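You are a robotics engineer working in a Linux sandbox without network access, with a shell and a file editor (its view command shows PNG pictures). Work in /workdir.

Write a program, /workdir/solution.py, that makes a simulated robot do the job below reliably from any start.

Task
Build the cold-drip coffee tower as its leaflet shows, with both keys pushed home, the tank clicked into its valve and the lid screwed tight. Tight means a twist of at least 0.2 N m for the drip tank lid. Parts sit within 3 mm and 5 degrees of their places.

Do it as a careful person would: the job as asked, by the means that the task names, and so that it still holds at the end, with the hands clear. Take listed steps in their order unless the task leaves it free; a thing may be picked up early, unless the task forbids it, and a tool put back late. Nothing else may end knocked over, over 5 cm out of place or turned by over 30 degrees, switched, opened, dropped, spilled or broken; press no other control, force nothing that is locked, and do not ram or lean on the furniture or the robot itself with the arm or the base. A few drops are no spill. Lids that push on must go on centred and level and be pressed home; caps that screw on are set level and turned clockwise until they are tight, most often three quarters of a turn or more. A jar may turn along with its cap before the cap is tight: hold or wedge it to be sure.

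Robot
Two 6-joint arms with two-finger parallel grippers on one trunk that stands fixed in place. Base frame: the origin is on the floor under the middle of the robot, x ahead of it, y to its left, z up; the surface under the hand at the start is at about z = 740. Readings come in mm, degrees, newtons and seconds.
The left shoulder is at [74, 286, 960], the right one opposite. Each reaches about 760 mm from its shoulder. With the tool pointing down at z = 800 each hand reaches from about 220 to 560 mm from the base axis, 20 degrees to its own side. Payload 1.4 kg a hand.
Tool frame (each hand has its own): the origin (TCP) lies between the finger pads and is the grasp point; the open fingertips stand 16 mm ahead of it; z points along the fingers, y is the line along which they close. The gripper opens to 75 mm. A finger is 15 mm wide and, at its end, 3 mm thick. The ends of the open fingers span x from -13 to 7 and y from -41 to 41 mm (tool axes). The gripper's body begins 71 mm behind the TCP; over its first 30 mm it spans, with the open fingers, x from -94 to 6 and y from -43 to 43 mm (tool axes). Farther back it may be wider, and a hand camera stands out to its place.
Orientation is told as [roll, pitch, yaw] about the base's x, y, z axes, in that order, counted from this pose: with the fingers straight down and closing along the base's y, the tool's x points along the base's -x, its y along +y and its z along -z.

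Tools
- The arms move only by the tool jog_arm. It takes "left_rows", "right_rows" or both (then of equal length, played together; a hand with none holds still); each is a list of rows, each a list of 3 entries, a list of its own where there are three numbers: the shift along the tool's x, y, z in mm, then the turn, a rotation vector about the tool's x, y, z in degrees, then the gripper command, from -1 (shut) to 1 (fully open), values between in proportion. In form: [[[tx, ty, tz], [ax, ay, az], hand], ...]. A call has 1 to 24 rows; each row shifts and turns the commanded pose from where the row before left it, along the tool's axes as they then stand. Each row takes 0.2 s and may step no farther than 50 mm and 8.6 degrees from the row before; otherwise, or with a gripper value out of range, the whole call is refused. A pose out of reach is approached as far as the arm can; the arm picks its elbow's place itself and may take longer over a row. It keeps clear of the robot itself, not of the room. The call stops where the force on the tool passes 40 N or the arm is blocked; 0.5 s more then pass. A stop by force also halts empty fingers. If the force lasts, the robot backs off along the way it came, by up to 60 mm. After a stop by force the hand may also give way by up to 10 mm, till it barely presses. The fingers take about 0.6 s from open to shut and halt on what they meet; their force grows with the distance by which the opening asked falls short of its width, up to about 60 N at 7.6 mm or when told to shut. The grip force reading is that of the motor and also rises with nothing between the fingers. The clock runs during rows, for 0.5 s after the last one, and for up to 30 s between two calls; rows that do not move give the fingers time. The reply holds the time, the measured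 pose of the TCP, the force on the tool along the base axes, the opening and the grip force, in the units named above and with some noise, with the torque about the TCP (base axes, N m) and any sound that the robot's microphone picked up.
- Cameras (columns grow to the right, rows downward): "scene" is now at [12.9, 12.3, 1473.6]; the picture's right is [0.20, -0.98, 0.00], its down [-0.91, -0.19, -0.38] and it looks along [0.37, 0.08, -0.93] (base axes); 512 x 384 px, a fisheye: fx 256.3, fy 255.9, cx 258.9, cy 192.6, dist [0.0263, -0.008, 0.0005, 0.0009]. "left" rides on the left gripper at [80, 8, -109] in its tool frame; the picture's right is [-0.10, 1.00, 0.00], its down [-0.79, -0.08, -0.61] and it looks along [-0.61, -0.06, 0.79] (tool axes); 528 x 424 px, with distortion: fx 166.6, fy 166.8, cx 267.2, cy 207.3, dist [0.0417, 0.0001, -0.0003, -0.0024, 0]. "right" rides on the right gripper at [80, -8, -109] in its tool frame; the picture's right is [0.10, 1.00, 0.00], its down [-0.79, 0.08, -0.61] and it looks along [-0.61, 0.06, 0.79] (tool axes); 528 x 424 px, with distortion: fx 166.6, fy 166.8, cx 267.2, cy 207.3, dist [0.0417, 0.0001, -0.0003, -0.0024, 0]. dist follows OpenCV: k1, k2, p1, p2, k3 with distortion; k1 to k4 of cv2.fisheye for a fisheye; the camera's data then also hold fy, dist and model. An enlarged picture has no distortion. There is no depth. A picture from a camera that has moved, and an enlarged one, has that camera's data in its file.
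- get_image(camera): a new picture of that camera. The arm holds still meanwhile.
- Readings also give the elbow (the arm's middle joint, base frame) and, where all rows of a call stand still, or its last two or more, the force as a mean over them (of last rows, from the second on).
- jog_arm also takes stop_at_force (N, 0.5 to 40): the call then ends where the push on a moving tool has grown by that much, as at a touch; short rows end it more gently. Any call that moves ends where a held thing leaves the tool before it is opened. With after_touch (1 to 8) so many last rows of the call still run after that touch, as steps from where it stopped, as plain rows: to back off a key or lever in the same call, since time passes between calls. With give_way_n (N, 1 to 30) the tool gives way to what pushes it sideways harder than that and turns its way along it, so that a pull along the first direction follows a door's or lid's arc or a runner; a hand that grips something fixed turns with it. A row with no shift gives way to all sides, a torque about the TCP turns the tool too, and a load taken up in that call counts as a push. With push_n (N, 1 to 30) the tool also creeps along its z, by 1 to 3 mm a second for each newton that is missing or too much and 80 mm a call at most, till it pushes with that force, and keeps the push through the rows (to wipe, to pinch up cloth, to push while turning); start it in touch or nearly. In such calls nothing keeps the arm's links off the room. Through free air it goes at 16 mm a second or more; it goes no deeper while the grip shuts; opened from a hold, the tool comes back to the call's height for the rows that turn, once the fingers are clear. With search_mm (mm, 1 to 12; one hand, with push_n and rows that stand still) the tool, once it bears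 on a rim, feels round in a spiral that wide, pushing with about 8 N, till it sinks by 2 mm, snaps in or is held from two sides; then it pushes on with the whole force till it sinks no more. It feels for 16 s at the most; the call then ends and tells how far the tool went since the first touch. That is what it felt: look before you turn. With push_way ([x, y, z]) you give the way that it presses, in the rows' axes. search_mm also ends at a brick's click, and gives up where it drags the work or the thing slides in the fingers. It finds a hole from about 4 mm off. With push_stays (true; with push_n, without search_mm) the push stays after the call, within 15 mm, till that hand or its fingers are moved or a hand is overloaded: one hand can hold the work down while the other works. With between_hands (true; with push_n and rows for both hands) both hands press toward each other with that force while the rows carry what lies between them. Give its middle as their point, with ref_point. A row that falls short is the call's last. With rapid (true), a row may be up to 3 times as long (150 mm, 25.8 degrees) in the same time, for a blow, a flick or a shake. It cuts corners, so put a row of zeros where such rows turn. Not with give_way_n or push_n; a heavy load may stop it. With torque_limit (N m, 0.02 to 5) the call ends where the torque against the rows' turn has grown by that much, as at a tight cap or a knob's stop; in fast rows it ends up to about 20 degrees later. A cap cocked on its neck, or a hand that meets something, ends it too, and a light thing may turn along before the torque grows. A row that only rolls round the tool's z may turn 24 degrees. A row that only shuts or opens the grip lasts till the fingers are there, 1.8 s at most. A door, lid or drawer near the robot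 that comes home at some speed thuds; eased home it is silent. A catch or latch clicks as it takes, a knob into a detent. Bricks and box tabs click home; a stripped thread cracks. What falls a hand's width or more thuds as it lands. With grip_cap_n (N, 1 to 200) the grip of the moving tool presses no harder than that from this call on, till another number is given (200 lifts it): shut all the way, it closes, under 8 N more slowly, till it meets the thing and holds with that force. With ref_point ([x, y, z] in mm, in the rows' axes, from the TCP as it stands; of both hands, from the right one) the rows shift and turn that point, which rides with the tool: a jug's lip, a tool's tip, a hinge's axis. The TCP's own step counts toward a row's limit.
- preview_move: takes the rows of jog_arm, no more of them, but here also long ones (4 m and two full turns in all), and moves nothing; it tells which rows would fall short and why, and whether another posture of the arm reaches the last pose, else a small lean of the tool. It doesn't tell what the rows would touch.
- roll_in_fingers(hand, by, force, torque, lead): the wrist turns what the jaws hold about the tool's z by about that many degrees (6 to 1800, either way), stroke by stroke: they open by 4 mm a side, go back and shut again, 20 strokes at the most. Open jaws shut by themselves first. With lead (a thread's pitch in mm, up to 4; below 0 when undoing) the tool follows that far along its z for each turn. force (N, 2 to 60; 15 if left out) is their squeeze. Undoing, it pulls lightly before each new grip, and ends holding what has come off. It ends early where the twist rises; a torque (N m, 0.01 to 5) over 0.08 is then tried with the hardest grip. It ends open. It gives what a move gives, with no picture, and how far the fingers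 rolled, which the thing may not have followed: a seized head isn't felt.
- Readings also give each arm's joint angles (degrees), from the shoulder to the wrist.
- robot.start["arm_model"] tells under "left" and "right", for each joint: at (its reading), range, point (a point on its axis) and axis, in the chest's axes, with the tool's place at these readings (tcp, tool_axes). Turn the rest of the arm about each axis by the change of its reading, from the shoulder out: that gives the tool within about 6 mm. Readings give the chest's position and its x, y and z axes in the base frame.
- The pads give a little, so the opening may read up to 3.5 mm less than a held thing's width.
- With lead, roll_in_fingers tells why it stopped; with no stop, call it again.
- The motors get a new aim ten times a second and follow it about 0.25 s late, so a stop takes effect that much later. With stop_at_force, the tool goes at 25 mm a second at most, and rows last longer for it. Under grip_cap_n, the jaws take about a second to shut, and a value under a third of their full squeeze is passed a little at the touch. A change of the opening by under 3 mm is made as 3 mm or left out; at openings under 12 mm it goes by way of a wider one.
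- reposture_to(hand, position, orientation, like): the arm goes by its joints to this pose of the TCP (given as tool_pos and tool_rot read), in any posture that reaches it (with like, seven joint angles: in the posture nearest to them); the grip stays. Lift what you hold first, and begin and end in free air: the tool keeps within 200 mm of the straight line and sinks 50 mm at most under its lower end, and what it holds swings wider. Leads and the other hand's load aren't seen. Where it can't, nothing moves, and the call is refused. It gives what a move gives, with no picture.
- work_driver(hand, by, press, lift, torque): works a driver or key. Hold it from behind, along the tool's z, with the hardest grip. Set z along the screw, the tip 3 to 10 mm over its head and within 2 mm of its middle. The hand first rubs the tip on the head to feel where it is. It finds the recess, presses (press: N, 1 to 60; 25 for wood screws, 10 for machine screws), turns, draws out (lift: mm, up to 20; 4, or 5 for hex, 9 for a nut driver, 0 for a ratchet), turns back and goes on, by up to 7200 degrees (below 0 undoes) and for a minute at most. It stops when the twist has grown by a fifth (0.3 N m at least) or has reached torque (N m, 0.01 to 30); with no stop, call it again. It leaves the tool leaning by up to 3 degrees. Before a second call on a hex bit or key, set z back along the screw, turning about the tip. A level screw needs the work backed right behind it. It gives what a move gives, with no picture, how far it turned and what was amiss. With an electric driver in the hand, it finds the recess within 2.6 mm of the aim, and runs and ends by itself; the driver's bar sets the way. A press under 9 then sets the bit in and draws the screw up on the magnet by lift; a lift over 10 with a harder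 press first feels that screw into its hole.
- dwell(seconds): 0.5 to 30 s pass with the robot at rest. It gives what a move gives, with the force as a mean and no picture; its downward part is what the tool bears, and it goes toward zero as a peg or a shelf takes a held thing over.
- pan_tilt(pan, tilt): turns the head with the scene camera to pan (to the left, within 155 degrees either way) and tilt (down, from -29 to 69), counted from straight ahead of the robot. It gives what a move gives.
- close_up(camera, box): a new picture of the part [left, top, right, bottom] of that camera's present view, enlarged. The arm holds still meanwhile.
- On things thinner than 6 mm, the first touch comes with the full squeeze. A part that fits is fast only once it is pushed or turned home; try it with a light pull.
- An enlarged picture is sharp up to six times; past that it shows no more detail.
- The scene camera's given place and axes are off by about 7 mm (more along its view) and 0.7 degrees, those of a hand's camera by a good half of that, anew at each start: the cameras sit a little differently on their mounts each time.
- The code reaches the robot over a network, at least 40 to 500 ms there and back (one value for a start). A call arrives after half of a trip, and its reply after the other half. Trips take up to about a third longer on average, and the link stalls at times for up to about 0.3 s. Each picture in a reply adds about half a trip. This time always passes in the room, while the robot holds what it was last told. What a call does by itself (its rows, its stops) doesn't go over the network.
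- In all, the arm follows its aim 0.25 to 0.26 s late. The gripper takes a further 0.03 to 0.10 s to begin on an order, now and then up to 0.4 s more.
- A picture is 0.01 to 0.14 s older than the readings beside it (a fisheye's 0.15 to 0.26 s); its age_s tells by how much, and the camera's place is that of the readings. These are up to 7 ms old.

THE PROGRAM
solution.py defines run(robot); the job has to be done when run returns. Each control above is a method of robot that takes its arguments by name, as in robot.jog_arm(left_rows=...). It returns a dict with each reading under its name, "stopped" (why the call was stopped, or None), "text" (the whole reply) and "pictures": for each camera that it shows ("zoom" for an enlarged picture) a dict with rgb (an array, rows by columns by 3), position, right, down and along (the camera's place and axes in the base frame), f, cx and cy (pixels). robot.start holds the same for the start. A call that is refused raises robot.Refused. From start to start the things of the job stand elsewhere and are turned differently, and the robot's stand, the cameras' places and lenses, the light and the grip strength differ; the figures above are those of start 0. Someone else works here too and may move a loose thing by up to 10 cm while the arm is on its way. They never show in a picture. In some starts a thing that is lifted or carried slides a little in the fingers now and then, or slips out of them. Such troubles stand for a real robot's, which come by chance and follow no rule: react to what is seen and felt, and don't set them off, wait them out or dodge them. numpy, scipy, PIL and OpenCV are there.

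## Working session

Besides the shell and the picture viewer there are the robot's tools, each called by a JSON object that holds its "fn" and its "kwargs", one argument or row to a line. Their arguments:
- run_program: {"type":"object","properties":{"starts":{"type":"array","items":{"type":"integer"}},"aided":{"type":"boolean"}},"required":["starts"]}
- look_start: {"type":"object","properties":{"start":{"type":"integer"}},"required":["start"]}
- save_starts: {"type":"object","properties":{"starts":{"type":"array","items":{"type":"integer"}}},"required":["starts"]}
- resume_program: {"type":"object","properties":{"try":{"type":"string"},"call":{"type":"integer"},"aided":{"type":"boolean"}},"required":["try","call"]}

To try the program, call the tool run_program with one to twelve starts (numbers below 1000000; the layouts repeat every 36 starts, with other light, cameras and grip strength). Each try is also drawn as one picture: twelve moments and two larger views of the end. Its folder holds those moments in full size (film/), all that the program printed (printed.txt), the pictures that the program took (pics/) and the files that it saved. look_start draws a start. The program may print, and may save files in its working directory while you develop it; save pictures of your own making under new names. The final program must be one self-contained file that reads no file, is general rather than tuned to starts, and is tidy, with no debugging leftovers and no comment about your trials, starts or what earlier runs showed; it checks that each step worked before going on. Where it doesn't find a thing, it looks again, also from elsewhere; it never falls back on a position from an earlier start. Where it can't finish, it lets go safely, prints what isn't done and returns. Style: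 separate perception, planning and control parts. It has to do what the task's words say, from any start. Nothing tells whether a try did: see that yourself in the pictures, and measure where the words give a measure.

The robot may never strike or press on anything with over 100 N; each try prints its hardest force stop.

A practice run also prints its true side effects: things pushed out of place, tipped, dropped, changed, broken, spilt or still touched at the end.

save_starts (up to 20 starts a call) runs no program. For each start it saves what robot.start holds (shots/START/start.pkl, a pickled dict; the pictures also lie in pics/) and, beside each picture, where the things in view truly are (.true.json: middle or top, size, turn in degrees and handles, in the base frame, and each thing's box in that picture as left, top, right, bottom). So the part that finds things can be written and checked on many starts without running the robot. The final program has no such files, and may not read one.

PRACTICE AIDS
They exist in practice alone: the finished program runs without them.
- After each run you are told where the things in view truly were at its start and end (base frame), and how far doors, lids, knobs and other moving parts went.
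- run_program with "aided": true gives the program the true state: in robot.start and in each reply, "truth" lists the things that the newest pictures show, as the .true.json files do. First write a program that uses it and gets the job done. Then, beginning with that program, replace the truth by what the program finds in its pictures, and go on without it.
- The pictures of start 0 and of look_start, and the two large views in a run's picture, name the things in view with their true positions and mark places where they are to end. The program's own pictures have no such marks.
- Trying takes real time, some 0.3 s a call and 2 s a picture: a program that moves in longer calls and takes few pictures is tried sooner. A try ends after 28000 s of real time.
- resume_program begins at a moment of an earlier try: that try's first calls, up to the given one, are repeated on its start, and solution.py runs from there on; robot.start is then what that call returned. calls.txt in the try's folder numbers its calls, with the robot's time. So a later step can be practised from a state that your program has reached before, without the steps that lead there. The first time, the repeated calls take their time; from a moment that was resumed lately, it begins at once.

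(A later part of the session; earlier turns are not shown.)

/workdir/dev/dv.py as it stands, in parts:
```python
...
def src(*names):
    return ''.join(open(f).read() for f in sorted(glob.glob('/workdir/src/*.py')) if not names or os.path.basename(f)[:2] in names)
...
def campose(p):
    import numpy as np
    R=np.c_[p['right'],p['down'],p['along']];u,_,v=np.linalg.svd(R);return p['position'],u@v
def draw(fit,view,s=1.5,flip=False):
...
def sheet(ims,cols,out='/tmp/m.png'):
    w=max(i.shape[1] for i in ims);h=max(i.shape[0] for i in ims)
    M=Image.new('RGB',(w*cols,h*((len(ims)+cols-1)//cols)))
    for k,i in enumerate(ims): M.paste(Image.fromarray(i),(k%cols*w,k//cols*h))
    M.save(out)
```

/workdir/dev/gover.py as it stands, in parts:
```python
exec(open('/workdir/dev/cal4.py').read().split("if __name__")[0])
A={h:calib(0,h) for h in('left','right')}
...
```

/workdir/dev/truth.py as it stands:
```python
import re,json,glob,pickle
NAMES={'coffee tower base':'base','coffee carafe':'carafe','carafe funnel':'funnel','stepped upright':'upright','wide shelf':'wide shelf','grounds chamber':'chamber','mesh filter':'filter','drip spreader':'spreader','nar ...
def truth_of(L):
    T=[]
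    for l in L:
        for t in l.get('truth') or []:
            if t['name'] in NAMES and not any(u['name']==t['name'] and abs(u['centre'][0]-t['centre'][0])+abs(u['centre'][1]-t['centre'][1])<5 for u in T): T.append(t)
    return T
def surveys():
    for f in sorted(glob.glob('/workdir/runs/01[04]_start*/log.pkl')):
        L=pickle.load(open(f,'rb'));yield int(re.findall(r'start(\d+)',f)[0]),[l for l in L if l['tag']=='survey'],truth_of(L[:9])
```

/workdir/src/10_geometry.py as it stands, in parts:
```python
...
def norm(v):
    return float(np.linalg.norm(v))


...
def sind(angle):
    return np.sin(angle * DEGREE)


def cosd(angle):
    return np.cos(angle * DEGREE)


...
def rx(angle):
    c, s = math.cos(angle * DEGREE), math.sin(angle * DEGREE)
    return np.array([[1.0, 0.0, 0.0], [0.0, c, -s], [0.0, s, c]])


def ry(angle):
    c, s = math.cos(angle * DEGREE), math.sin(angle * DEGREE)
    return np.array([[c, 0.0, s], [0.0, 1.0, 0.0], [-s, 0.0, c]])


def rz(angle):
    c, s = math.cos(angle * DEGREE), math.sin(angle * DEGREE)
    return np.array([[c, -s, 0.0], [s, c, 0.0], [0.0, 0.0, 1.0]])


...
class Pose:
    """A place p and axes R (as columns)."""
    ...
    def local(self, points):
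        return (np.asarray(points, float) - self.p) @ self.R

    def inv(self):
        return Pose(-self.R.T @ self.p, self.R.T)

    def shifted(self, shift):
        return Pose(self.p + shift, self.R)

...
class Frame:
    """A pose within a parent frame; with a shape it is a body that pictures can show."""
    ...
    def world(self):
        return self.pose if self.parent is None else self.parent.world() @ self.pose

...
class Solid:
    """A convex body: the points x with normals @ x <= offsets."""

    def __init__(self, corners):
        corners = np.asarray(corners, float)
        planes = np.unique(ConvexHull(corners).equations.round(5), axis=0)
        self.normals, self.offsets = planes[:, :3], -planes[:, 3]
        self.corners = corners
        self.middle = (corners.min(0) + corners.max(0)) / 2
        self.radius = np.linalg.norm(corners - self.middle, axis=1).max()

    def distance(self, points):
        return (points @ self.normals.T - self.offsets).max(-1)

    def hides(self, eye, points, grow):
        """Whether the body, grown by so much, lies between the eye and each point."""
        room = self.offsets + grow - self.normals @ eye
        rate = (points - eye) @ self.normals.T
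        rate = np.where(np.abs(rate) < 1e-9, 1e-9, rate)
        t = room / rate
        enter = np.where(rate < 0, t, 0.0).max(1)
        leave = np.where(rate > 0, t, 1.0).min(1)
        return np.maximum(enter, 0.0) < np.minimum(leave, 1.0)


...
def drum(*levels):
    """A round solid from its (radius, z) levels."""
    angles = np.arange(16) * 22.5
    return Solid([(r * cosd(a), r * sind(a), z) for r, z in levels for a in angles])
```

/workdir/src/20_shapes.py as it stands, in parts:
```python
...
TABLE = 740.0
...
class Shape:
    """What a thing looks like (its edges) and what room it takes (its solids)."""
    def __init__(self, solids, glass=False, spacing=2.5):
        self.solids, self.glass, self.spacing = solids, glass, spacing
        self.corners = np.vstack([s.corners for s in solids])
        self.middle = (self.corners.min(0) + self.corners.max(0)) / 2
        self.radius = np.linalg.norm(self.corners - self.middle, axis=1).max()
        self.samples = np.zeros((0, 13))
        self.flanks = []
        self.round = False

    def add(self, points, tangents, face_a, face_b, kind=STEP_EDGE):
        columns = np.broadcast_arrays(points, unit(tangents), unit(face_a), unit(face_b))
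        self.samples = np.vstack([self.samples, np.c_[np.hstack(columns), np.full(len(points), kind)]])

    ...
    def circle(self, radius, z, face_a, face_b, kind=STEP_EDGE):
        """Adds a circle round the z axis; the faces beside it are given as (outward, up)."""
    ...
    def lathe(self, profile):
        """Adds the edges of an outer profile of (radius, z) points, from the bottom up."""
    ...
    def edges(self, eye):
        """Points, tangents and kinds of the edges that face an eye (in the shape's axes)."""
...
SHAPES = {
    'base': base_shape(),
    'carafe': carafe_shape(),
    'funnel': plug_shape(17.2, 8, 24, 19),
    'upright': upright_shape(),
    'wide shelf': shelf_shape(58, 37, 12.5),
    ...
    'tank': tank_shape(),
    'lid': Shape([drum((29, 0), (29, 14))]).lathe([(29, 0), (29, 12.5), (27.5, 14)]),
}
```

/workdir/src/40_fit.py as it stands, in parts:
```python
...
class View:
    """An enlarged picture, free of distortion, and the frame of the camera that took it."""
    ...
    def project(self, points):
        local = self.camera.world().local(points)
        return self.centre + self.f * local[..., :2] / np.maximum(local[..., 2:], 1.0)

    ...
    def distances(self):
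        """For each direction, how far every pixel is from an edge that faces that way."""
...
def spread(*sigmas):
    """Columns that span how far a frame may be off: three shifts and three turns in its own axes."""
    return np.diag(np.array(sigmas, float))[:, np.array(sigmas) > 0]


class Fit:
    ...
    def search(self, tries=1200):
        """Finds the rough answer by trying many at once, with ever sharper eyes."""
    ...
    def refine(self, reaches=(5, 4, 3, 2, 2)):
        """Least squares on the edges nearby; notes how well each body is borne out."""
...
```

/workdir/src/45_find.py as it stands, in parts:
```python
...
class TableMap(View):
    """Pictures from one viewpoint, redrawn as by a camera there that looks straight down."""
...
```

View /tmp/m.png

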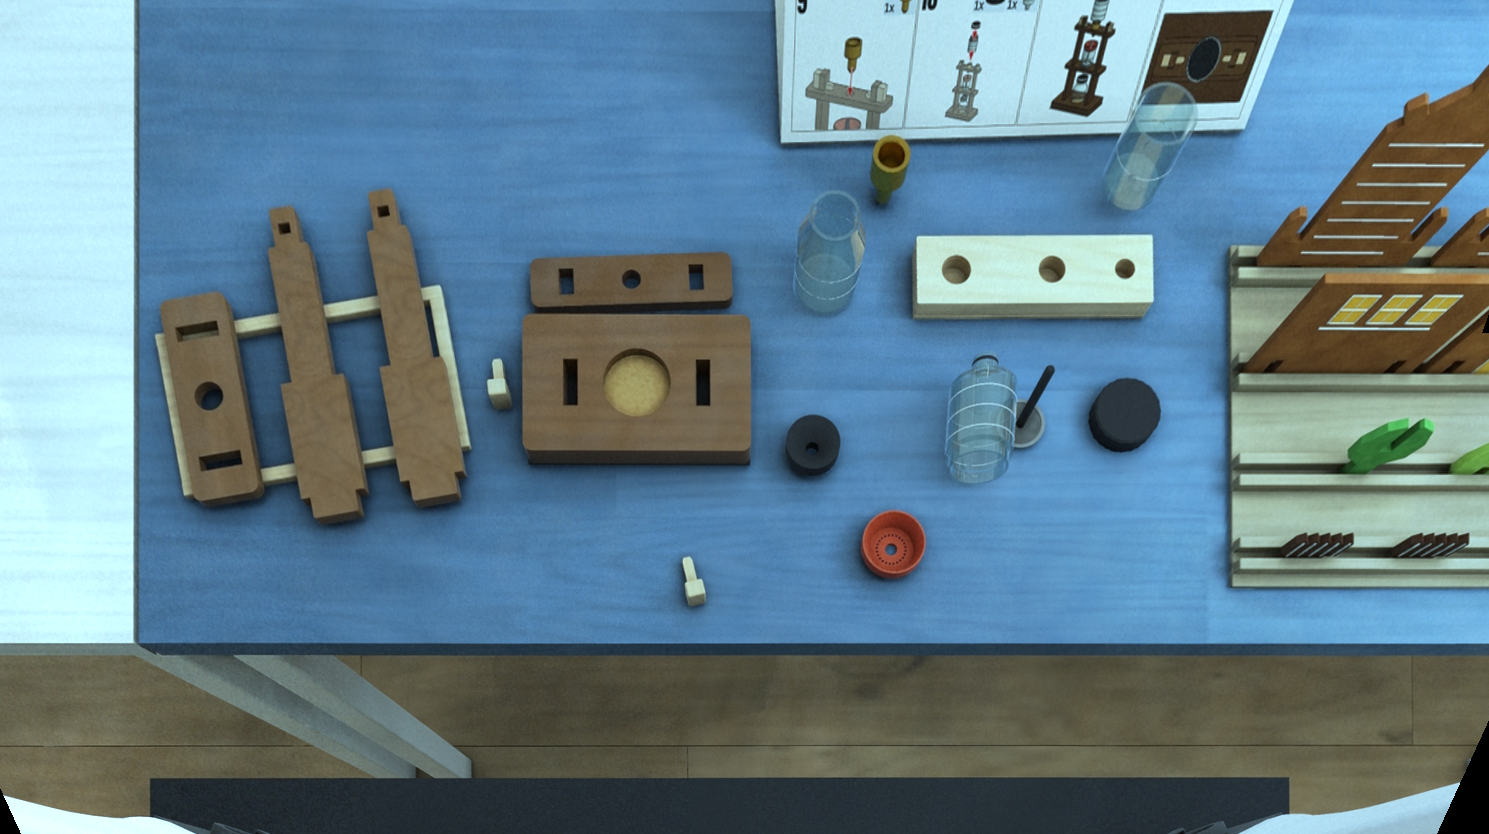

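```bash
cd /workdir && python3 - <<'EOF'
s=open('/workdir/src/20_shapes.py').read()
s=s.replace('''    'lid': Shape([drum((29, 0), (29, 14))]).lathe([(29, 0), (29, 12.5), (27.5, 14)]),
}
''','''    'lid': Shape([drum((29, 0), (29, 14))]).lathe([(29, 0), (29, 12.5), (27.5, 14)]),
}
COLOURS = {'base': 'wood', 'carafe': 'glass', 'funnel': 'black', 'upright': 'wood', 'wide shelf': 'wood',
           'chamber': 'glass', 'filter': 'steel', 'spreader': 'red', 'narrow shelf': 'wood', 'key': 'pale',
           'valve': 'brass', 'tank': 'glass', 'lid': 'black'}

# The ways a part can rest, the usual one first.
STANDING, LYING, UPTURNED = np.eye(3), ry(90), ry(180)
RESTS = {'base': [STANDING], 'carafe': [STANDING, LYING, UPTURNED], 'funnel': [STANDING, UPTURNED],
         'upright': [rx(90), LYING], 'wide shelf': [STANDING], 'chamber': [STANDING, LYING, UPTURNED],
         'filter': [STANDING, ry(104)], 'spreader': [STANDING, UPTURNED], 'narrow shelf': [STANDING],
         'key': [STANDING, rx(90), rx(-90), LYING], 'valve': [STANDING, LYING, ry(68), UPTURNED],
         'tank': [LYING, UPTURNED, STANDING], 'lid': [STANDING, UPTURNED]}


def resting(shape, R, x=0.0, y=0.0):
    """The pose of a shape that lies on the table with axes R and its middle over (x, y)."""
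    middle = R @ shape.middle
    return Pose((x - middle[0], y - middle[1], TABLE - (shape.corners @ R[2]).min()), R)
''')
s=s.replace('''        self.samples = np.zeros((0, 13))
''','''        self.cloud = np.vstack([s.cloud for s in solids])
        self.samples = np.zeros((0, 13))
''')
s=s.replace('''    def add(self, points, tangents''','''    def distance(self, points):
        return np.min([solid.distance(points) for solid in self.solids], axis=0)

    def core(self):
        """Points spread through the inside."""
        random = np.random.default_rng(0)
        return np.vstack([0.3 * s.middle + 0.7 * s.cloud[random.integers(len(s.cloud), size=24 // len(self.solids))]
                          for s in self.solids])

    def add(self, points, tangents''',1)
open('/workdir/src/20_shapes.py','w').write(s)
g=open('/workdir/src/10_geometry.py').read()
g=g.replace('''    """A convex body: the points x with normals @ x <= offsets."""

    def __init__(self, corners):
        corners = np.asarray(corners, float)
        planes = np.unique(ConvexHull(corners).equations.round(5), axis=0)
''','''    """A convex body: the points x with normals @ x <= offsets. Its cloud dots its edges."""

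    def __init__(self, corners, spacing=7.0):
        corners = np.asarray(corners, float)
        hull = ConvexHull(corners)
        planes = np.unique(hull.equations.round(4), axis=0)
        dots = [corners[hull.vertices]]
        for face, neighbours in enumerate(hull.neighbors):
            for k, other in enumerate(neighbours):
                if other > face and hull.equations[face, :3] @ hull.equations[other, :3] < 0.995:
                    a, b = corners[np.delete(hull.simplices[face], k)]
                    dots.append(np.linspace(a, b, 2 + int(norm(b - a) / spacing / 1.3))[1:-1])
        self.cloud = np.vstack(dots)
''')
g=g.replace("    return Solid([(r * cosd(a), r * sind(a), z) for r, z in levels for a in angles])","    return Solid([(r * cosd(a), r * sind(a), z) for r, z in levels for a in angles], spacing=9.0)")
open('/workdir/src/10_geometry.py','w').write(g)
EOF
cat >> src/45_find.py <<'EOF'
        self.masks = self.sort_colours()
        self.table, self.foreign = self.outline()

    def sort_colours(self):
        red, green, blue = cv2.split(np.log(cv2.GaussianBlur(np.float32(self.rgb), (0, 0), 1.2) + 4))
        warmth, tint, light = red - blue, green - (red + blue) / 2, np.exp(green)
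        masks = {'wood': (warmth > 0.05) & (warmth < 1.1) & (np.abs(tint) < 0.2) & (light < 160),
                 'red': (warmth > 0.5) & (tint < -0.2),
                 'brass': (warmth > 0.4) & (tint > 0.25),
                 'black': (warmth < 0.05) & (light < 72),
                 'pale': (np.abs(warmth) < 0.42) & (light > 125),
                 'blue': (warmth < -0.6) & (light > 60)}
        masks['steel'] = masks['black'] | (np.abs(warmth + 0.25) < 0.3)
        plain = np.float32(masks['blue'])
        table_warmth = cv2.blur(warmth * plain, (121, 121)) / np.maximum(cv2.blur(plain, (121, 121)), 1e-3)
        masks['glass'] = (warmth > np.minimum(table_warmth + 0.07, -0.55)) & (light > 60)
        return {name: mask & self.covered for name, mask in masks.items()}

    def outline(self):
        """Masks of the table top and of the big pale things on it."""
        blue = cv2.morphologyEx(np.uint8(self.masks['blue']), cv2.MORPH_OPEN, np.ones((21, 21)))
        table, foreign = np.zeros_like(blue), np.zeros_like(blue)
        patches = [c for c in outlines(blue) if cv2.contourArea(c) > 8000]
        if patches:
            cv2.fillConvexPoly(table, cv2.convexHull(np.vstack(patches)), 1)
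        pale = cv2.morphologyEx(np.uint8(self.masks['pale']), cv2.MORPH_OPEN, np.ones((7, 7)))
        pale = cv2.morphologyEx(cv2.morphologyEx(pale, cv2.MORPH_CLOSE, np.ones((15, 15))), cv2.MORPH_OPEN,
                                np.ones((31, 31)))
        for contour in outlines(pale):
            left, top, width, height = cv2.boundingRect(contour)
            if min(left, top, self.size[0] - left - width) < 40:
                cv2.fillConvexPoly(foreign, cv2.convexHull(contour), 1)
        return table > 0, foreign > 0

    def lookup(self, image, pixels):
        at = np.rint(pixels).astype(int)
        return image[at[..., 1].clip(0, self.size[1] - 1), at[..., 0].clip(0, self.size[0] - 1)]

    def scan(self, kind, rest, taken, near=None):
        """The likeliest poses of a part that rests so, best first; taken masks what is spoken for."""
        shape = SHAPES[kind]
        mask = self.masks[COLOURS[kind]] & ~taken
        pitch = 4.0 if shape.radius > 80 else 2.5
        upright_round = shape.round and abs(rest[2, 2]) > 0.99
        span = 180 if COLOURS[kind] == 'wood' and kind != 'upright' else 360
        yaws = [0.0] if upright_round else np.arange(0, span, 4.0 if shape.radius > 80 else 10.0)
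        spots = self.spots[::round(pitch / self.SCALE), ::round(pitch / self.SCALE)].reshape(-1, 3)
        spots = spots[self.lookup(self.table & ~self.foreign, self.project(spots))]
        if near is not None:
            spots = spots[np.linalg.norm(spots[:, :2] - near[0][:2], axis=1) < near[1]]
        size = max(3, round(np.sort(np.ptp(shape.corners, axis=0))[1] / self.SCALE / 1.5))
        middles = spots + Z * (resting(shape, rest)(shape.middle)[2] - TABLE)
        spots = spots[self.lookup(cv2.blur(np.float32(mask), (size, size)), self.project(middles)) > 0.3]
        cells = np.round(spots[:, 0] / 90) * 100 + np.round(spots[:, 1] / 90)
        found, core = [], shape.core()
        for cell, yaw in itertools.product(np.unique(cells), yaws):
            here = spots[cells == cell]
            pose = resting(shape, rz(yaw) @ rest, *here[0, :2])
            shifts = here - here[0]
            share = self.lookup(mask, self.slid(pose(core), shifts)).mean(1)
            shifts, share = shifts[share > 0.55], share[share > 0.55]
            if len(shifts):
                score = self.likeness(shape, pose, shifts, 0.7 * pitch / self.SCALE) * np.minimum(share, 0.8)
                found.append((score.max(), pose.shifted(shifts[score.argmax()])))
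        best = []
        for _, pose in sorted(found, key=lambda f: -f[0])[:60]:
            if all(np.abs(pose(core) - other(core)).max() > 12 for other in best):
                best.append(pose)
        return best

    def slid(self, points, shifts):
        """The pixels of points for each of many shifts along the table."""
        return self.project(points) - shifts[:, None, 1::-1] * (self.f / (self.eye[2] - points[:, 2:]))

    def likeness(self, shape, pose, shifts, blur):
        points, tangents, _ = shape.edges(pose.local(self.eye))
        every = max(1, len(points) // 90)
        points, tangents = pose(points[::every]), tangents[::every] @ pose.R.T
        along = self.project(points + tangents) - self.project(points)
        facing = np.round(np.arctan2(along[:, 0], -along[:, 1]) / np.pi * self.DIRECTIONS).astype(int)
        at = np.rint(self.slid(points, shifts)).astype(int).clip(0, self.size - 1)
        far = self.distances()[facing % self.DIRECTIONS, at[..., 1], at[..., 0]]
        return (1 / (1 + (far / blur) ** 2)).mean(1)

    def silhouette(self, body, grow=0):
        mask = np.zeros(self.covered.shape, np.uint8)
        for solid in body.shape.solids:
            if body.world()(solid.corners)[:, 2].max() < self.eye[2] - 40:
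                hull = cv2.convexHull(np.int32(self.project(body.world()(solid.corners)).clip(-4000, 4000)))
                cv2.fillConvexPoly(mask, hull, 1)
        return (cv2.dilate(mask, np.ones((2 * grow + 1,) * 2)) if grow else mask) > 0

    def find(self, kind, rests, taken, blockers=(), near=None):
        """The best match for a part as (worth, pose), or (0, None)."""
        best = (0.0, None)
        for rest in rests:
            for pose in self.scan(kind, rest, taken, near)[:6]:
                ground = Frame(Pose(pose(SHAPES[kind].middle)))
                body = Frame(ground.pose.inv() @ pose, ground, SHAPES[kind])
                fit = Fit([self], [body], {ground: spread(3, 3, 4, 1, 1, 5)}, blockers).search(300).refine((3, 2, 2))
                inside = self.silhouette(body)
                share = (self.masks[COLOURS[kind]] & ~taken)[inside].sum() / (inside.sum() + 1)
                worth = fit.support.get(body, 0.0) * min(1.0, share / 0.7)
                best = max(best, (worth, body.world()), key=lambda b: b[0])
        return best


def outlines(mask):
    return cv2.findContours(mask, cv2.RETR_EXTERNAL, cv2.CHAIN_APPROX_SIMPLE)[0]
EOF
cat > dev/tfind.py <<'EOF'
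import sys;sys.path.insert(0,'/workdir/dev')
from dv import *
from truth import *
exec(src('00','10','20','30','40','45'))
np.set_printoptions(precision=1,suppress=True,linewidth=200)
ims=[]
ORDER=['base','upright','upright','wide shelf','narrow shelf','spreader','valve','lid','funnel','filter','tank','carafe','chamber','key','key']
for st,L,T in surveys():
    if len(sys.argv)>1 and str(st) not in sys.argv[1:]: continue
    m=TableMap([View(l['pic'],Frame(Pose(*campose(l['pic'])))) for l in L]);taken=np.zeros_like(m.covered);t0=time.time();out=[];im=m.rgb.copy();im[m.foreign|~m.table]//=2;bl=[];off=None
    for k in ORDER:
        t=time.time();w,p=m.find(k,RESTS[k][:1],taken,bl)
        if p is None: out.append(f'{k}:NONE');continue
        b=Frame(p,shape=SHAPES[k]);taken|=m.silhouette(b);bl.append(b);c=p(SHAPES[k].middle)
        e=min((c-u['centre'] for u in T if NAMES[u['name']]==k),key=norm,default=np.full(3,999.))
        if off is None: off=e
        out.append(f'{k[:4]}:{w:.2f}'+(f'!!{e-off}' if norm((e-off)[:2])>12 else ''))
        for q in m.project(p(SHAPES[k].edges(p.local(m.eye))[0])): cv2.circle(im,tuple(np.int32(q)),1,(0,255,0),-1)
    print(st,'%.0fs'%(time.time()-t0),off,' '.join(out),flush=True);ims.append(cv2.resize(im,None,fx=.36,fy=.36,interpolation=cv2.INTER_AREA))
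sheet(ims,3)
EOF
timeout 500 python3 dev/tfind.py
```

```text
0 6s [-12.5  -1.2 -10.2] base:0.96 upri:0.93 upri:0.76 wide:0.97 narr:0.98 spre:0.67 valv:0.69 lid:0.83 funn:0.83 filt:0.80 tank:0.80 cara:0.76 cham:0.41!![230.7 107.5  11.1] key:0.87 key:0.65!![238.2 117.3  12.2]
7 8s [13.  -2.3  5.2] base:0.96 upri:0.95 upri:0.93 wide:0.97 narr:0.97 spre:0.73 valv:0.73 lid:0.70 funn:0.82 filt:0.86 tank:0.74 cara:0.66 cham:0.75 key:0.75 key:0.61
9 7s [  3.   -7.1 -12.8] base:0.96 upri:0.92 upri:0.90 wide:0.97 narr:0.97 spre:0.68 valv:0.77 lid:0.81!![-12.1   7.6  13.7] funn:0.86 filt:0.82 tank:0.75 cara:0.76 cham:0.42 key:0.72 key:0.70
1 8s [-1.6 12.3 -1.8] base:0.92 upri:0.93 upri:0.91 wide:0.96 narr:0.97 spre:0.77 valv:0.64 lid:0.76 funn:0.84 filt:0.80 tank:0.73 cara:0.74 cham:0.42!![-29.7  10.4   1.5] key:0.92 key:0.65
11 6s [-5.9 -8.9 -0.5] base:0.96 upri:0.91 upri:0.78 wide:0.96 narr:0.94 spre:0.75 valv:0.72 lid:0.74 funn:0.83 filt:0.84 tank:0.77 cara:0.70 cham:0.73!![ 387.1 -393.3    3.1] key:0.86!![ 477.6 -360.6    4.3] key:0.76
13 8s [-7.5 10.1 -4. ] base:0.95 upri:0.90 upri:0.72 wide:0.94 narr:0.93 spre:0.69 valv:0.67 lid:0.75 funn:0.83 filt:0.71 tank:0.72 cara:0.65 cham:0.61 key:0.86 key:0.64
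16 8s [1.  3.4 5.3] base:0.94 upri:0.93 upri:0.91 wide:0.96 narr:0.97 spre:0.80 valv:0.77 lid:0.74 funn:0.82 filt:0.81 tank:0.75 cara:0.64 cham:0.71 key:0.81 key:0.79
2 5s [-3.2 -0.3  6.1] base:0.97 upri:0.93 upri:0.83 wide:0.96 narr:0.97 spre:0.79 valv:0.73 lid:0.75 funn:0.87 filt:0.93 tank:0.72 cara:0.71 cham:0.70 key:0.90 key:0.67
3 6s [11.3 -4.   0.9] base:0.96 upri:0.92 upri:0.84 wide:0.96 narr:0.92 spre:0.76 valv:0.70 lid:0.77 funn:0.79 filt:0.85 tank:0.75 cara:0.67 cham:0.65 key:0.86 key:0.83
5 5s [ 0.3 -3.1 -6.8] base:0.96 upri:0.89 upri:0.73 wide:0.95 narr:0.97 spre:0.73 valv:0.61 lid:0.77 funn:0.82 filt:0.83 tank:0.79 cara:0.68 cham:0.67 key:0.80 key:0.56
8 7s [  1.1 -14.8   3.7] base:0.96 upri:0.93 upri:0.92 wide:0.96 narr:0.95 spre:0.72 valv:0.77 lid:0.75 funn:0.86 filt:0.92 tank:0.77!![ 10.3  -9.1 -15.1] cara:0.67 cham:0.44 key:0.84 key:0.56!![ 331.3 -404.4   -3.7]
```

View /tmp/m.png

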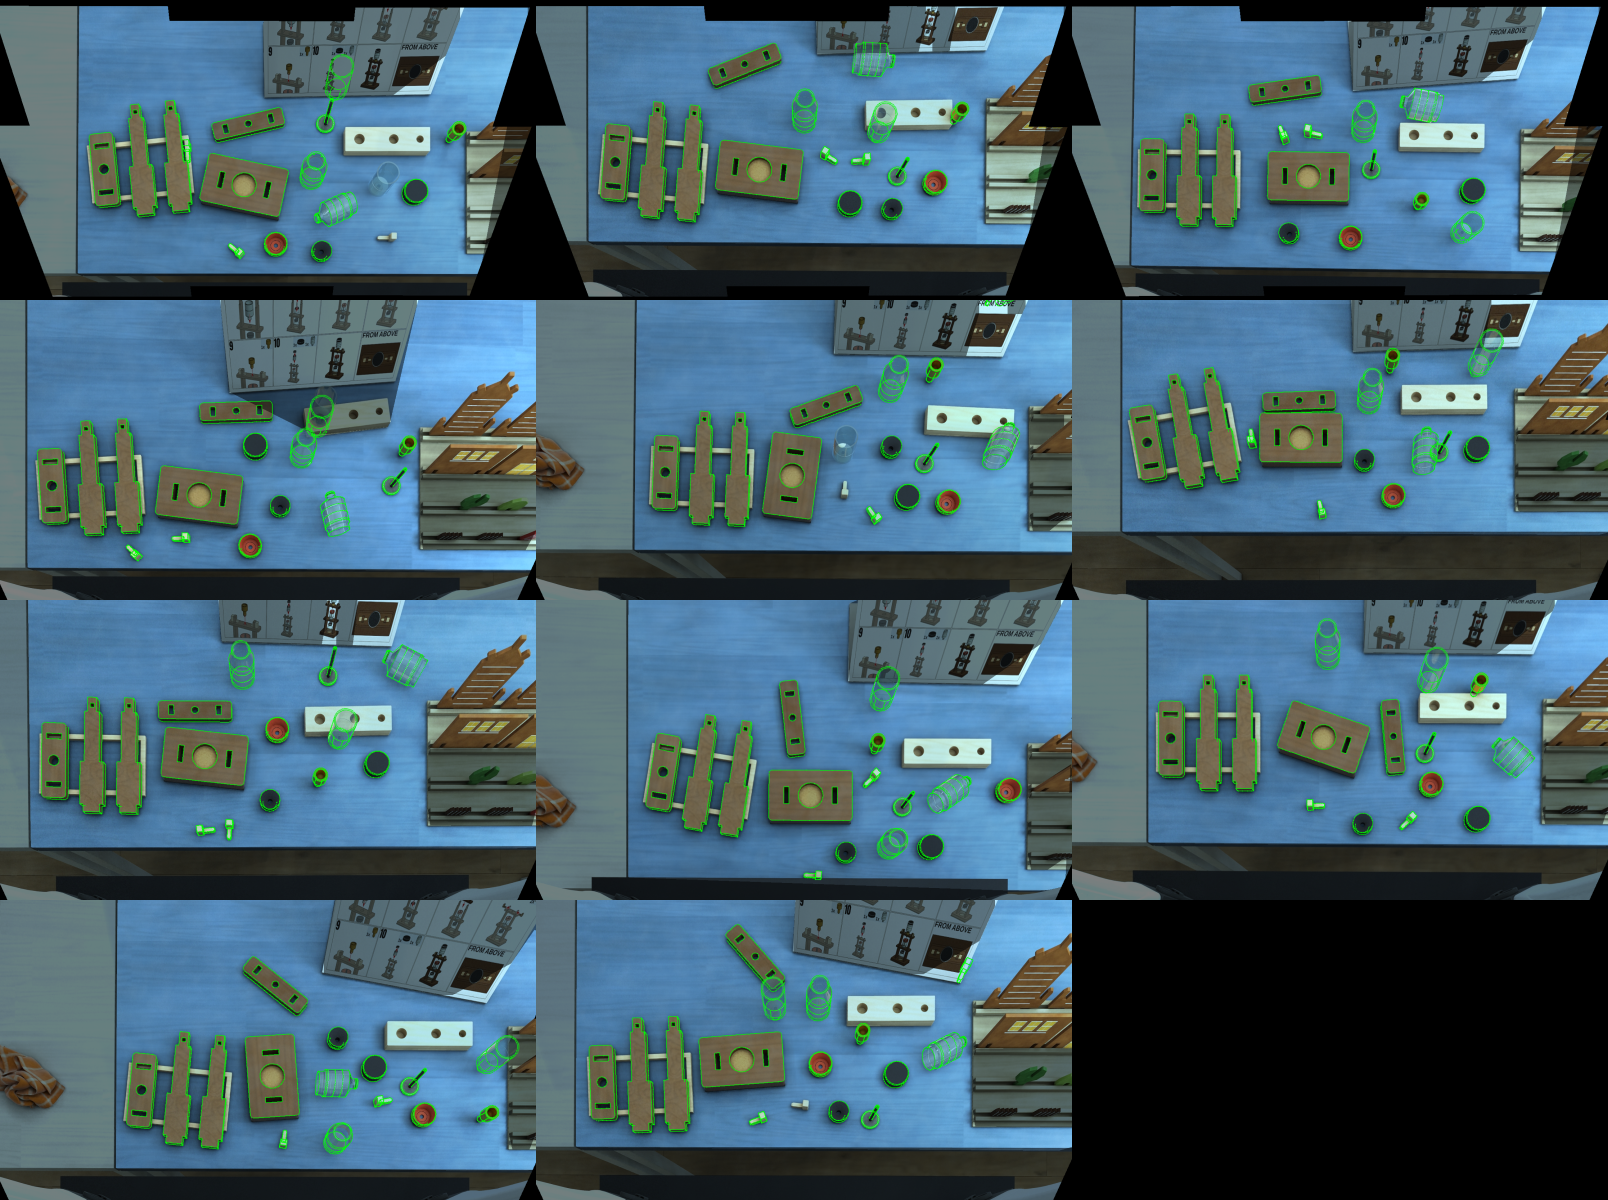

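```bash
cd /workdir && cat > /tmp/a.py <<'EOF'
import sys;sys.path.insert(0,'/workdir/dev')
from dv import *
from truth import *
exec(src('00','10','20','30','40','45'))
OFF={0:[-12.5,-1.2,-10.2],9:[3,-7,-12],1:[-1.6,12,-2],11:[-6,-9,0],8:[1,-15,3],5:[0,-3,-7]}
r=[[],[],[]]
for st,L,T in surveys():
    if st not in OFF: continue
    m=TableMap([View(l['pic'],Frame(Pose(*campose(l['pic'])))) for l in L])
    c=np.array([u for u in T if u['name']=='grounds chamber'][0]['centre'])+OFF[st]
    b=Frame(Pose(c-Z*40),shape=SHAPES['chamber']);f=Fit([m],[b],{b:spread(5,5,5,1,1,0)}).search().refine()
    u,v=np.int32(m.project(c));sl=np.s_[v-65:v+65,u-65:u+65]
    print(st,f.support[b],m.masks['glass'][m.silhouette(b)].mean(),m.grain)
    r[0].append(cv2.resize(m.rgb[sl],None,fx=2,fy=2));r[1].append(draw(f,m,2)[2*v-130:2*v+130,2*u-130:2*u+130])
    r[2].append(cv2.resize(np.uint8(np.dstack([m.masks['glass'][sl]*120,m.distances().min(0)[sl]==0,m.masks['glass'][sl]*120])*[1,255,1]),None,fx=2,fy=2))
sheet(sum(r,[]),6)
EOF
timeout 100 python3 /tmp/a.py
```

```text
0 0.8049912657281353 0.36379310344827587 1.4975708723068237
9 0.752793013065955 0.40185013876040704 1.918062448501587
1 0.650979245779315 0.9639788997739261 2.3270978927612305
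11 0.7551370940593459 0.49326010983524715 1.9308797121047974
5 0.7608047584434608 0.6725543478260869 2.206479072570801
8 0.6860030274953901 0.6695819745034094 2.248976945877075
```

View /tmp/m.png

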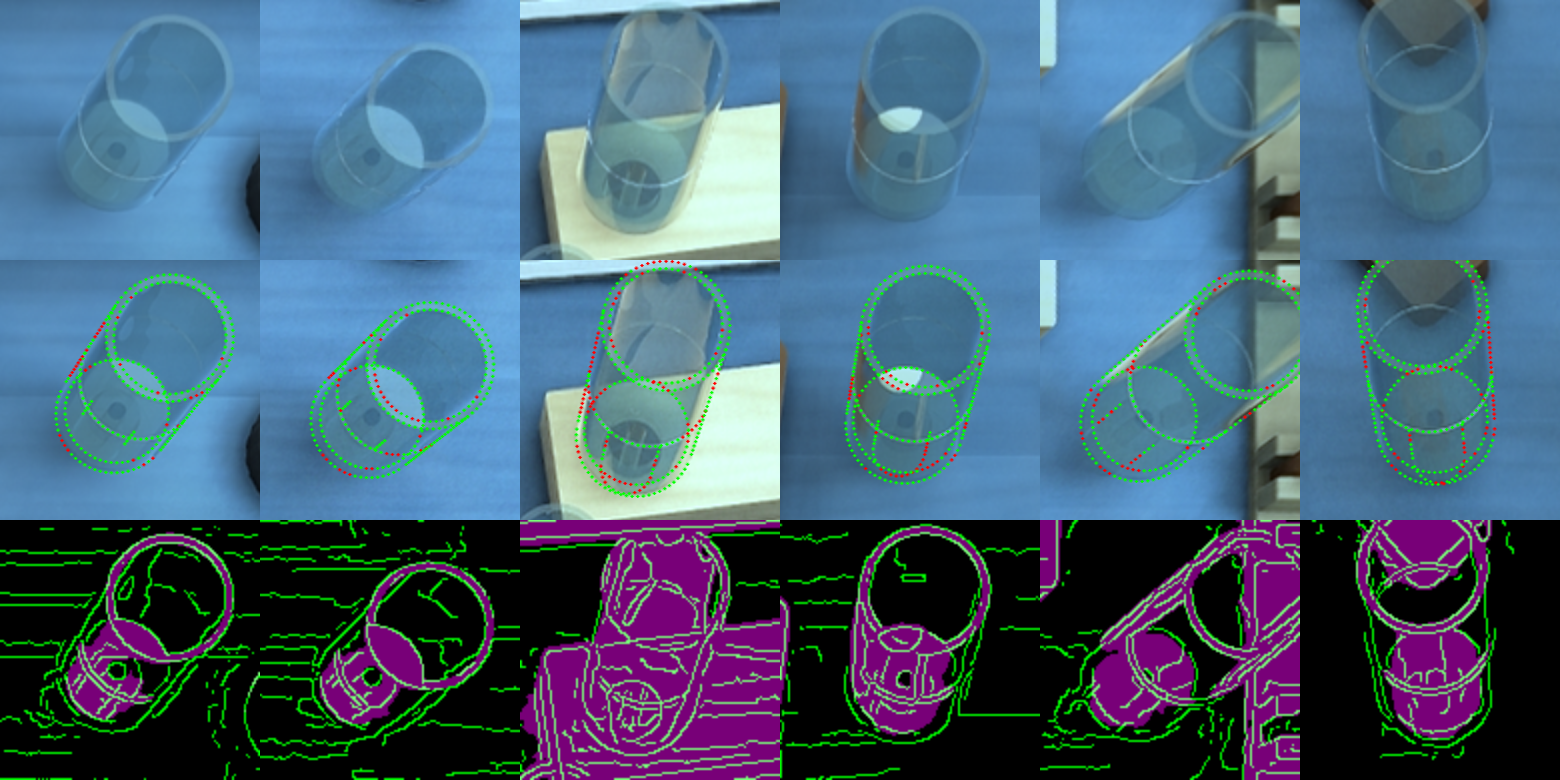

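```bash
cd /workdir && python3 - <<'EOF'
s=open('/workdir/src/45_find.py').read()
s=s.replace('''        plain = np.float32(masks['blue'])
        table_warmth = cv2.blur(warmth * plain, (121, 121)) / np.maximum(cv2.blur(plain, (121, 121)), 1e-3)
        masks['glass'] = (warmth > np.minimum(table_warmth + 0.07, -0.55)) & (light > 60)
''','''        plain, teal = np.float32(masks['blue']), green - blue
        usual = cv2.blur(teal * plain, (151, 151)) / np.maximum(cv2.blur(plain, (151, 151)), 1e-3)
        masks['glass'] = closed((teal > np.minimum(usual + 0.03, -0.2)) & (light > 60), 11)
''')
a=s.index("        blue = cv2.morphologyEx(np.uint8(self.masks['blue'])");b=s.index("            left, top, width, height")
s=s[:a]+'''        table, foreign = np.zeros((2, *self.covered.shape), np.uint8)
        patches = [c for c in outlines(opened(self.masks['blue'], 21)) if cv2.contourArea(c) > 8000]
        if patches:
            cv2.fillConvexPoly(table, cv2.convexHull(np.vstack(patches)), 1)
        _, labels = cv2.connectedComponents(np.uint8(~closed(self.masks['pale'], 7) & self.covered))
        enclosed = labels != np.bincount(labels[self.masks['blue']], minlength=1).argmax()
        for contour in outlines(opened(closed(enclosed & self.covered, 15), 81)):
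'''+s[b:]
s=s.replace('''            left, top, width, height = cv2.boundingRect(contour)
            if min(left, top, self.size[0] - left - width) < 40:
                cv2.fillConvexPoly(foreign, cv2.convexHull(contour), 1)
''','''            cv2.fillConvexPoly(foreign, cv2.convexHull(contour), 1)
''')
s=s.replace('''    return cv2.findContours(mask, cv2.RETR_EXTERNAL, cv2.CHAIN_APPROX_SIMPLE)[0]
''','''    return cv2.findContours(np.uint8(mask), cv2.RETR_EXTERNAL, cv2.CHAIN_APPROX_SIMPLE)[0]


def grown(mask, size):
    return cv2.dilate(np.uint8(mask), np.ones((size, size))) > 0


def closed(mask, size):
    return ~grown(~grown(mask, size), size)


def opened(mask, size):
    return ~closed(~mask, size)
''')
s=s.replace('''    def silhouette(self, body, grow=0):''','''    def silhouette(self, body):''').replace("        return (cv2.dilate(mask, np.ones((2 * grow + 1,) * 2)) if grow else mask) > 0","        return mask > 0")
s=s.replace('''                inside = self.silhouette(body)
                share = (self.masks[COLOURS[kind]] & ~taken)[inside].sum() / (inside.sum() + 1)
                worth = fit.support.get(body, 0.0) * min(1.0, share / 0.7)
''','''                inside, mask = self.silhouette(body), self.masks[COLOURS[kind]] & ~taken
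                rim = grown(inside, 17) & ~grown(inside, 5)
                share, spill = (mask[part].sum() / (part.sum() + 1) for part in (inside, rim))
                worth = fit.support.get(body, 0.0) * min(1.0, share / 0.6) * (1 - spill * (0.25 if body.shape.glass else 1))
''')
s=s.replace('''        spots = spots[self.lookup(cv2.blur(np.float32(mask), (size, size)), self.project(middles)) > 0.3]
''','''        density = self.lookup(cv2.blur(np.float32(mask), (size, size)), self.project(middles))
        if kind == 'key':
            density *= self.lookup(cv2.blur(np.float32(mask), (61, 61)), self.project(middles)) < 0.45
        spots = spots[density > 0.3]
''')
s=s.replace("for pose in self.scan(kind, rest, taken, near)[:6]:","for pose in self.scan(kind, rest, taken, near)[:10 if kind == 'key' else 5]:")
open('/workdir/src/45_find.py','w').write(s)
EOF
timeout 500 python3 dev/tfind.py
```

```text
0 4s [-12.5  -1.2 -10.2] base:0.96 upri:0.90 upri:0.73 wide:0.91 narr:0.98 spre:0.67 valv:0.78 lid:0.83 funn:0.77 filt:0.74 tank:0.80 cara:0.76 cham:0.65 key:0.87 key:0.71
7 5s [13.  -2.3  5.2] base:0.96 upri:0.91 upri:0.87 wide:0.92 narr:0.97 spre:0.76 valv:0.73 lid:0.69 funn:0.74 filt:0.86 tank:0.61 cara:0.73 cham:0.63 key:0.87 key:0.71
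9 5s [  3.   -7.1 -12.8] base:0.96 upri:0.89 upri:0.86 wide:0.93 narr:0.97 spre:0.68 valv:0.84 lid:0.81!![-12.1   7.6  13.7] funn:0.81 filt:0.82 tank:0.66 cara:0.78 cham:0.68 key:0.84 key:0.82
1 10s [-1.6 12.3 -1.8] base:0.92 upri:0.90 upri:0.86 wide:0.89 narr:0.97 spre:0.77 valv:0.74 lid:0.76 funn:0.77 filt:0.80 tank:0.73 cara:0.71 cham:0.54 key:0.92 key:0.69
11 8s [-5.9 -8.9 -0.5] base:0.96 upri:0.87 upri:0.71 wide:0.83 narr:0.94 spre:0.75 valv:0.83 lid:0.72 funn:0.72 filt:0.84 tank:0.72 cara:0.75 cham:0.77 key:0.84 key:0.82
13 11s [-7.5 10.1 -4. ] base:0.84 upri:0.86 upri:0.69 wide:0.86 narr:0.93 spre:0.69 valv:0.77 lid:0.75 funn:0.74 filt:0.54 tank:0.72 cara:0.67 cham:0.56 key:0.86 key:0.75
16 12s [1.  3.4 5.3] base:0.94 upri:0.91 upri:0.86 wide:0.92 narr:0.97 spre:0.80 valv:0.83 lid:0.74 funn:0.75 filt:0.74 tank:0.74 cara:0.66 cham:0.60 key:0.81 key:0.81
2 5s [-3.2 -0.3  6.1] base:0.97 upri:0.90 upri:0.78 wide:0.90 narr:0.97 spre:0.80 valv:0.82 lid:0.71 funn:0.75 filt:0.93 tank:0.72 cara:0.71 cham:0.69 key:0.92 key:0.72
3 6s [11.3 -4.   0.9] base:0.96 upri:0.88 upri:0.80 wide:0.89 narr:0.92 spre:0.76 valv:0.70 lid:0.76 funn:0.73 filt:0.85 tank:0.75 cara:0.73 cham:0.59 key:0.87 key:0.83
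5 4s [ 0.3 -3.1 -6.8] base:0.96 upri:0.85 upri:0.69 wide:0.83 narr:0.97 spre:0.73 valv:0.71 lid:0.75 funn:0.72 filt:0.83 tank:0.79 cara:0.68 cham:0.65 key:0.80 key:0.65
8 8s [  1.1 -14.8   3.7] base:0.96 upri:0.90 upri:0.87 wide:0.92 narr:0.95 spre:0.72 valv:0.84 lid:0.75 funn:0.78 filt:0.92 tank:0.77!![ 10.3  -9.1 -15.1] cara:0.72 cham:0.68 key:0.91 key:0.83
```

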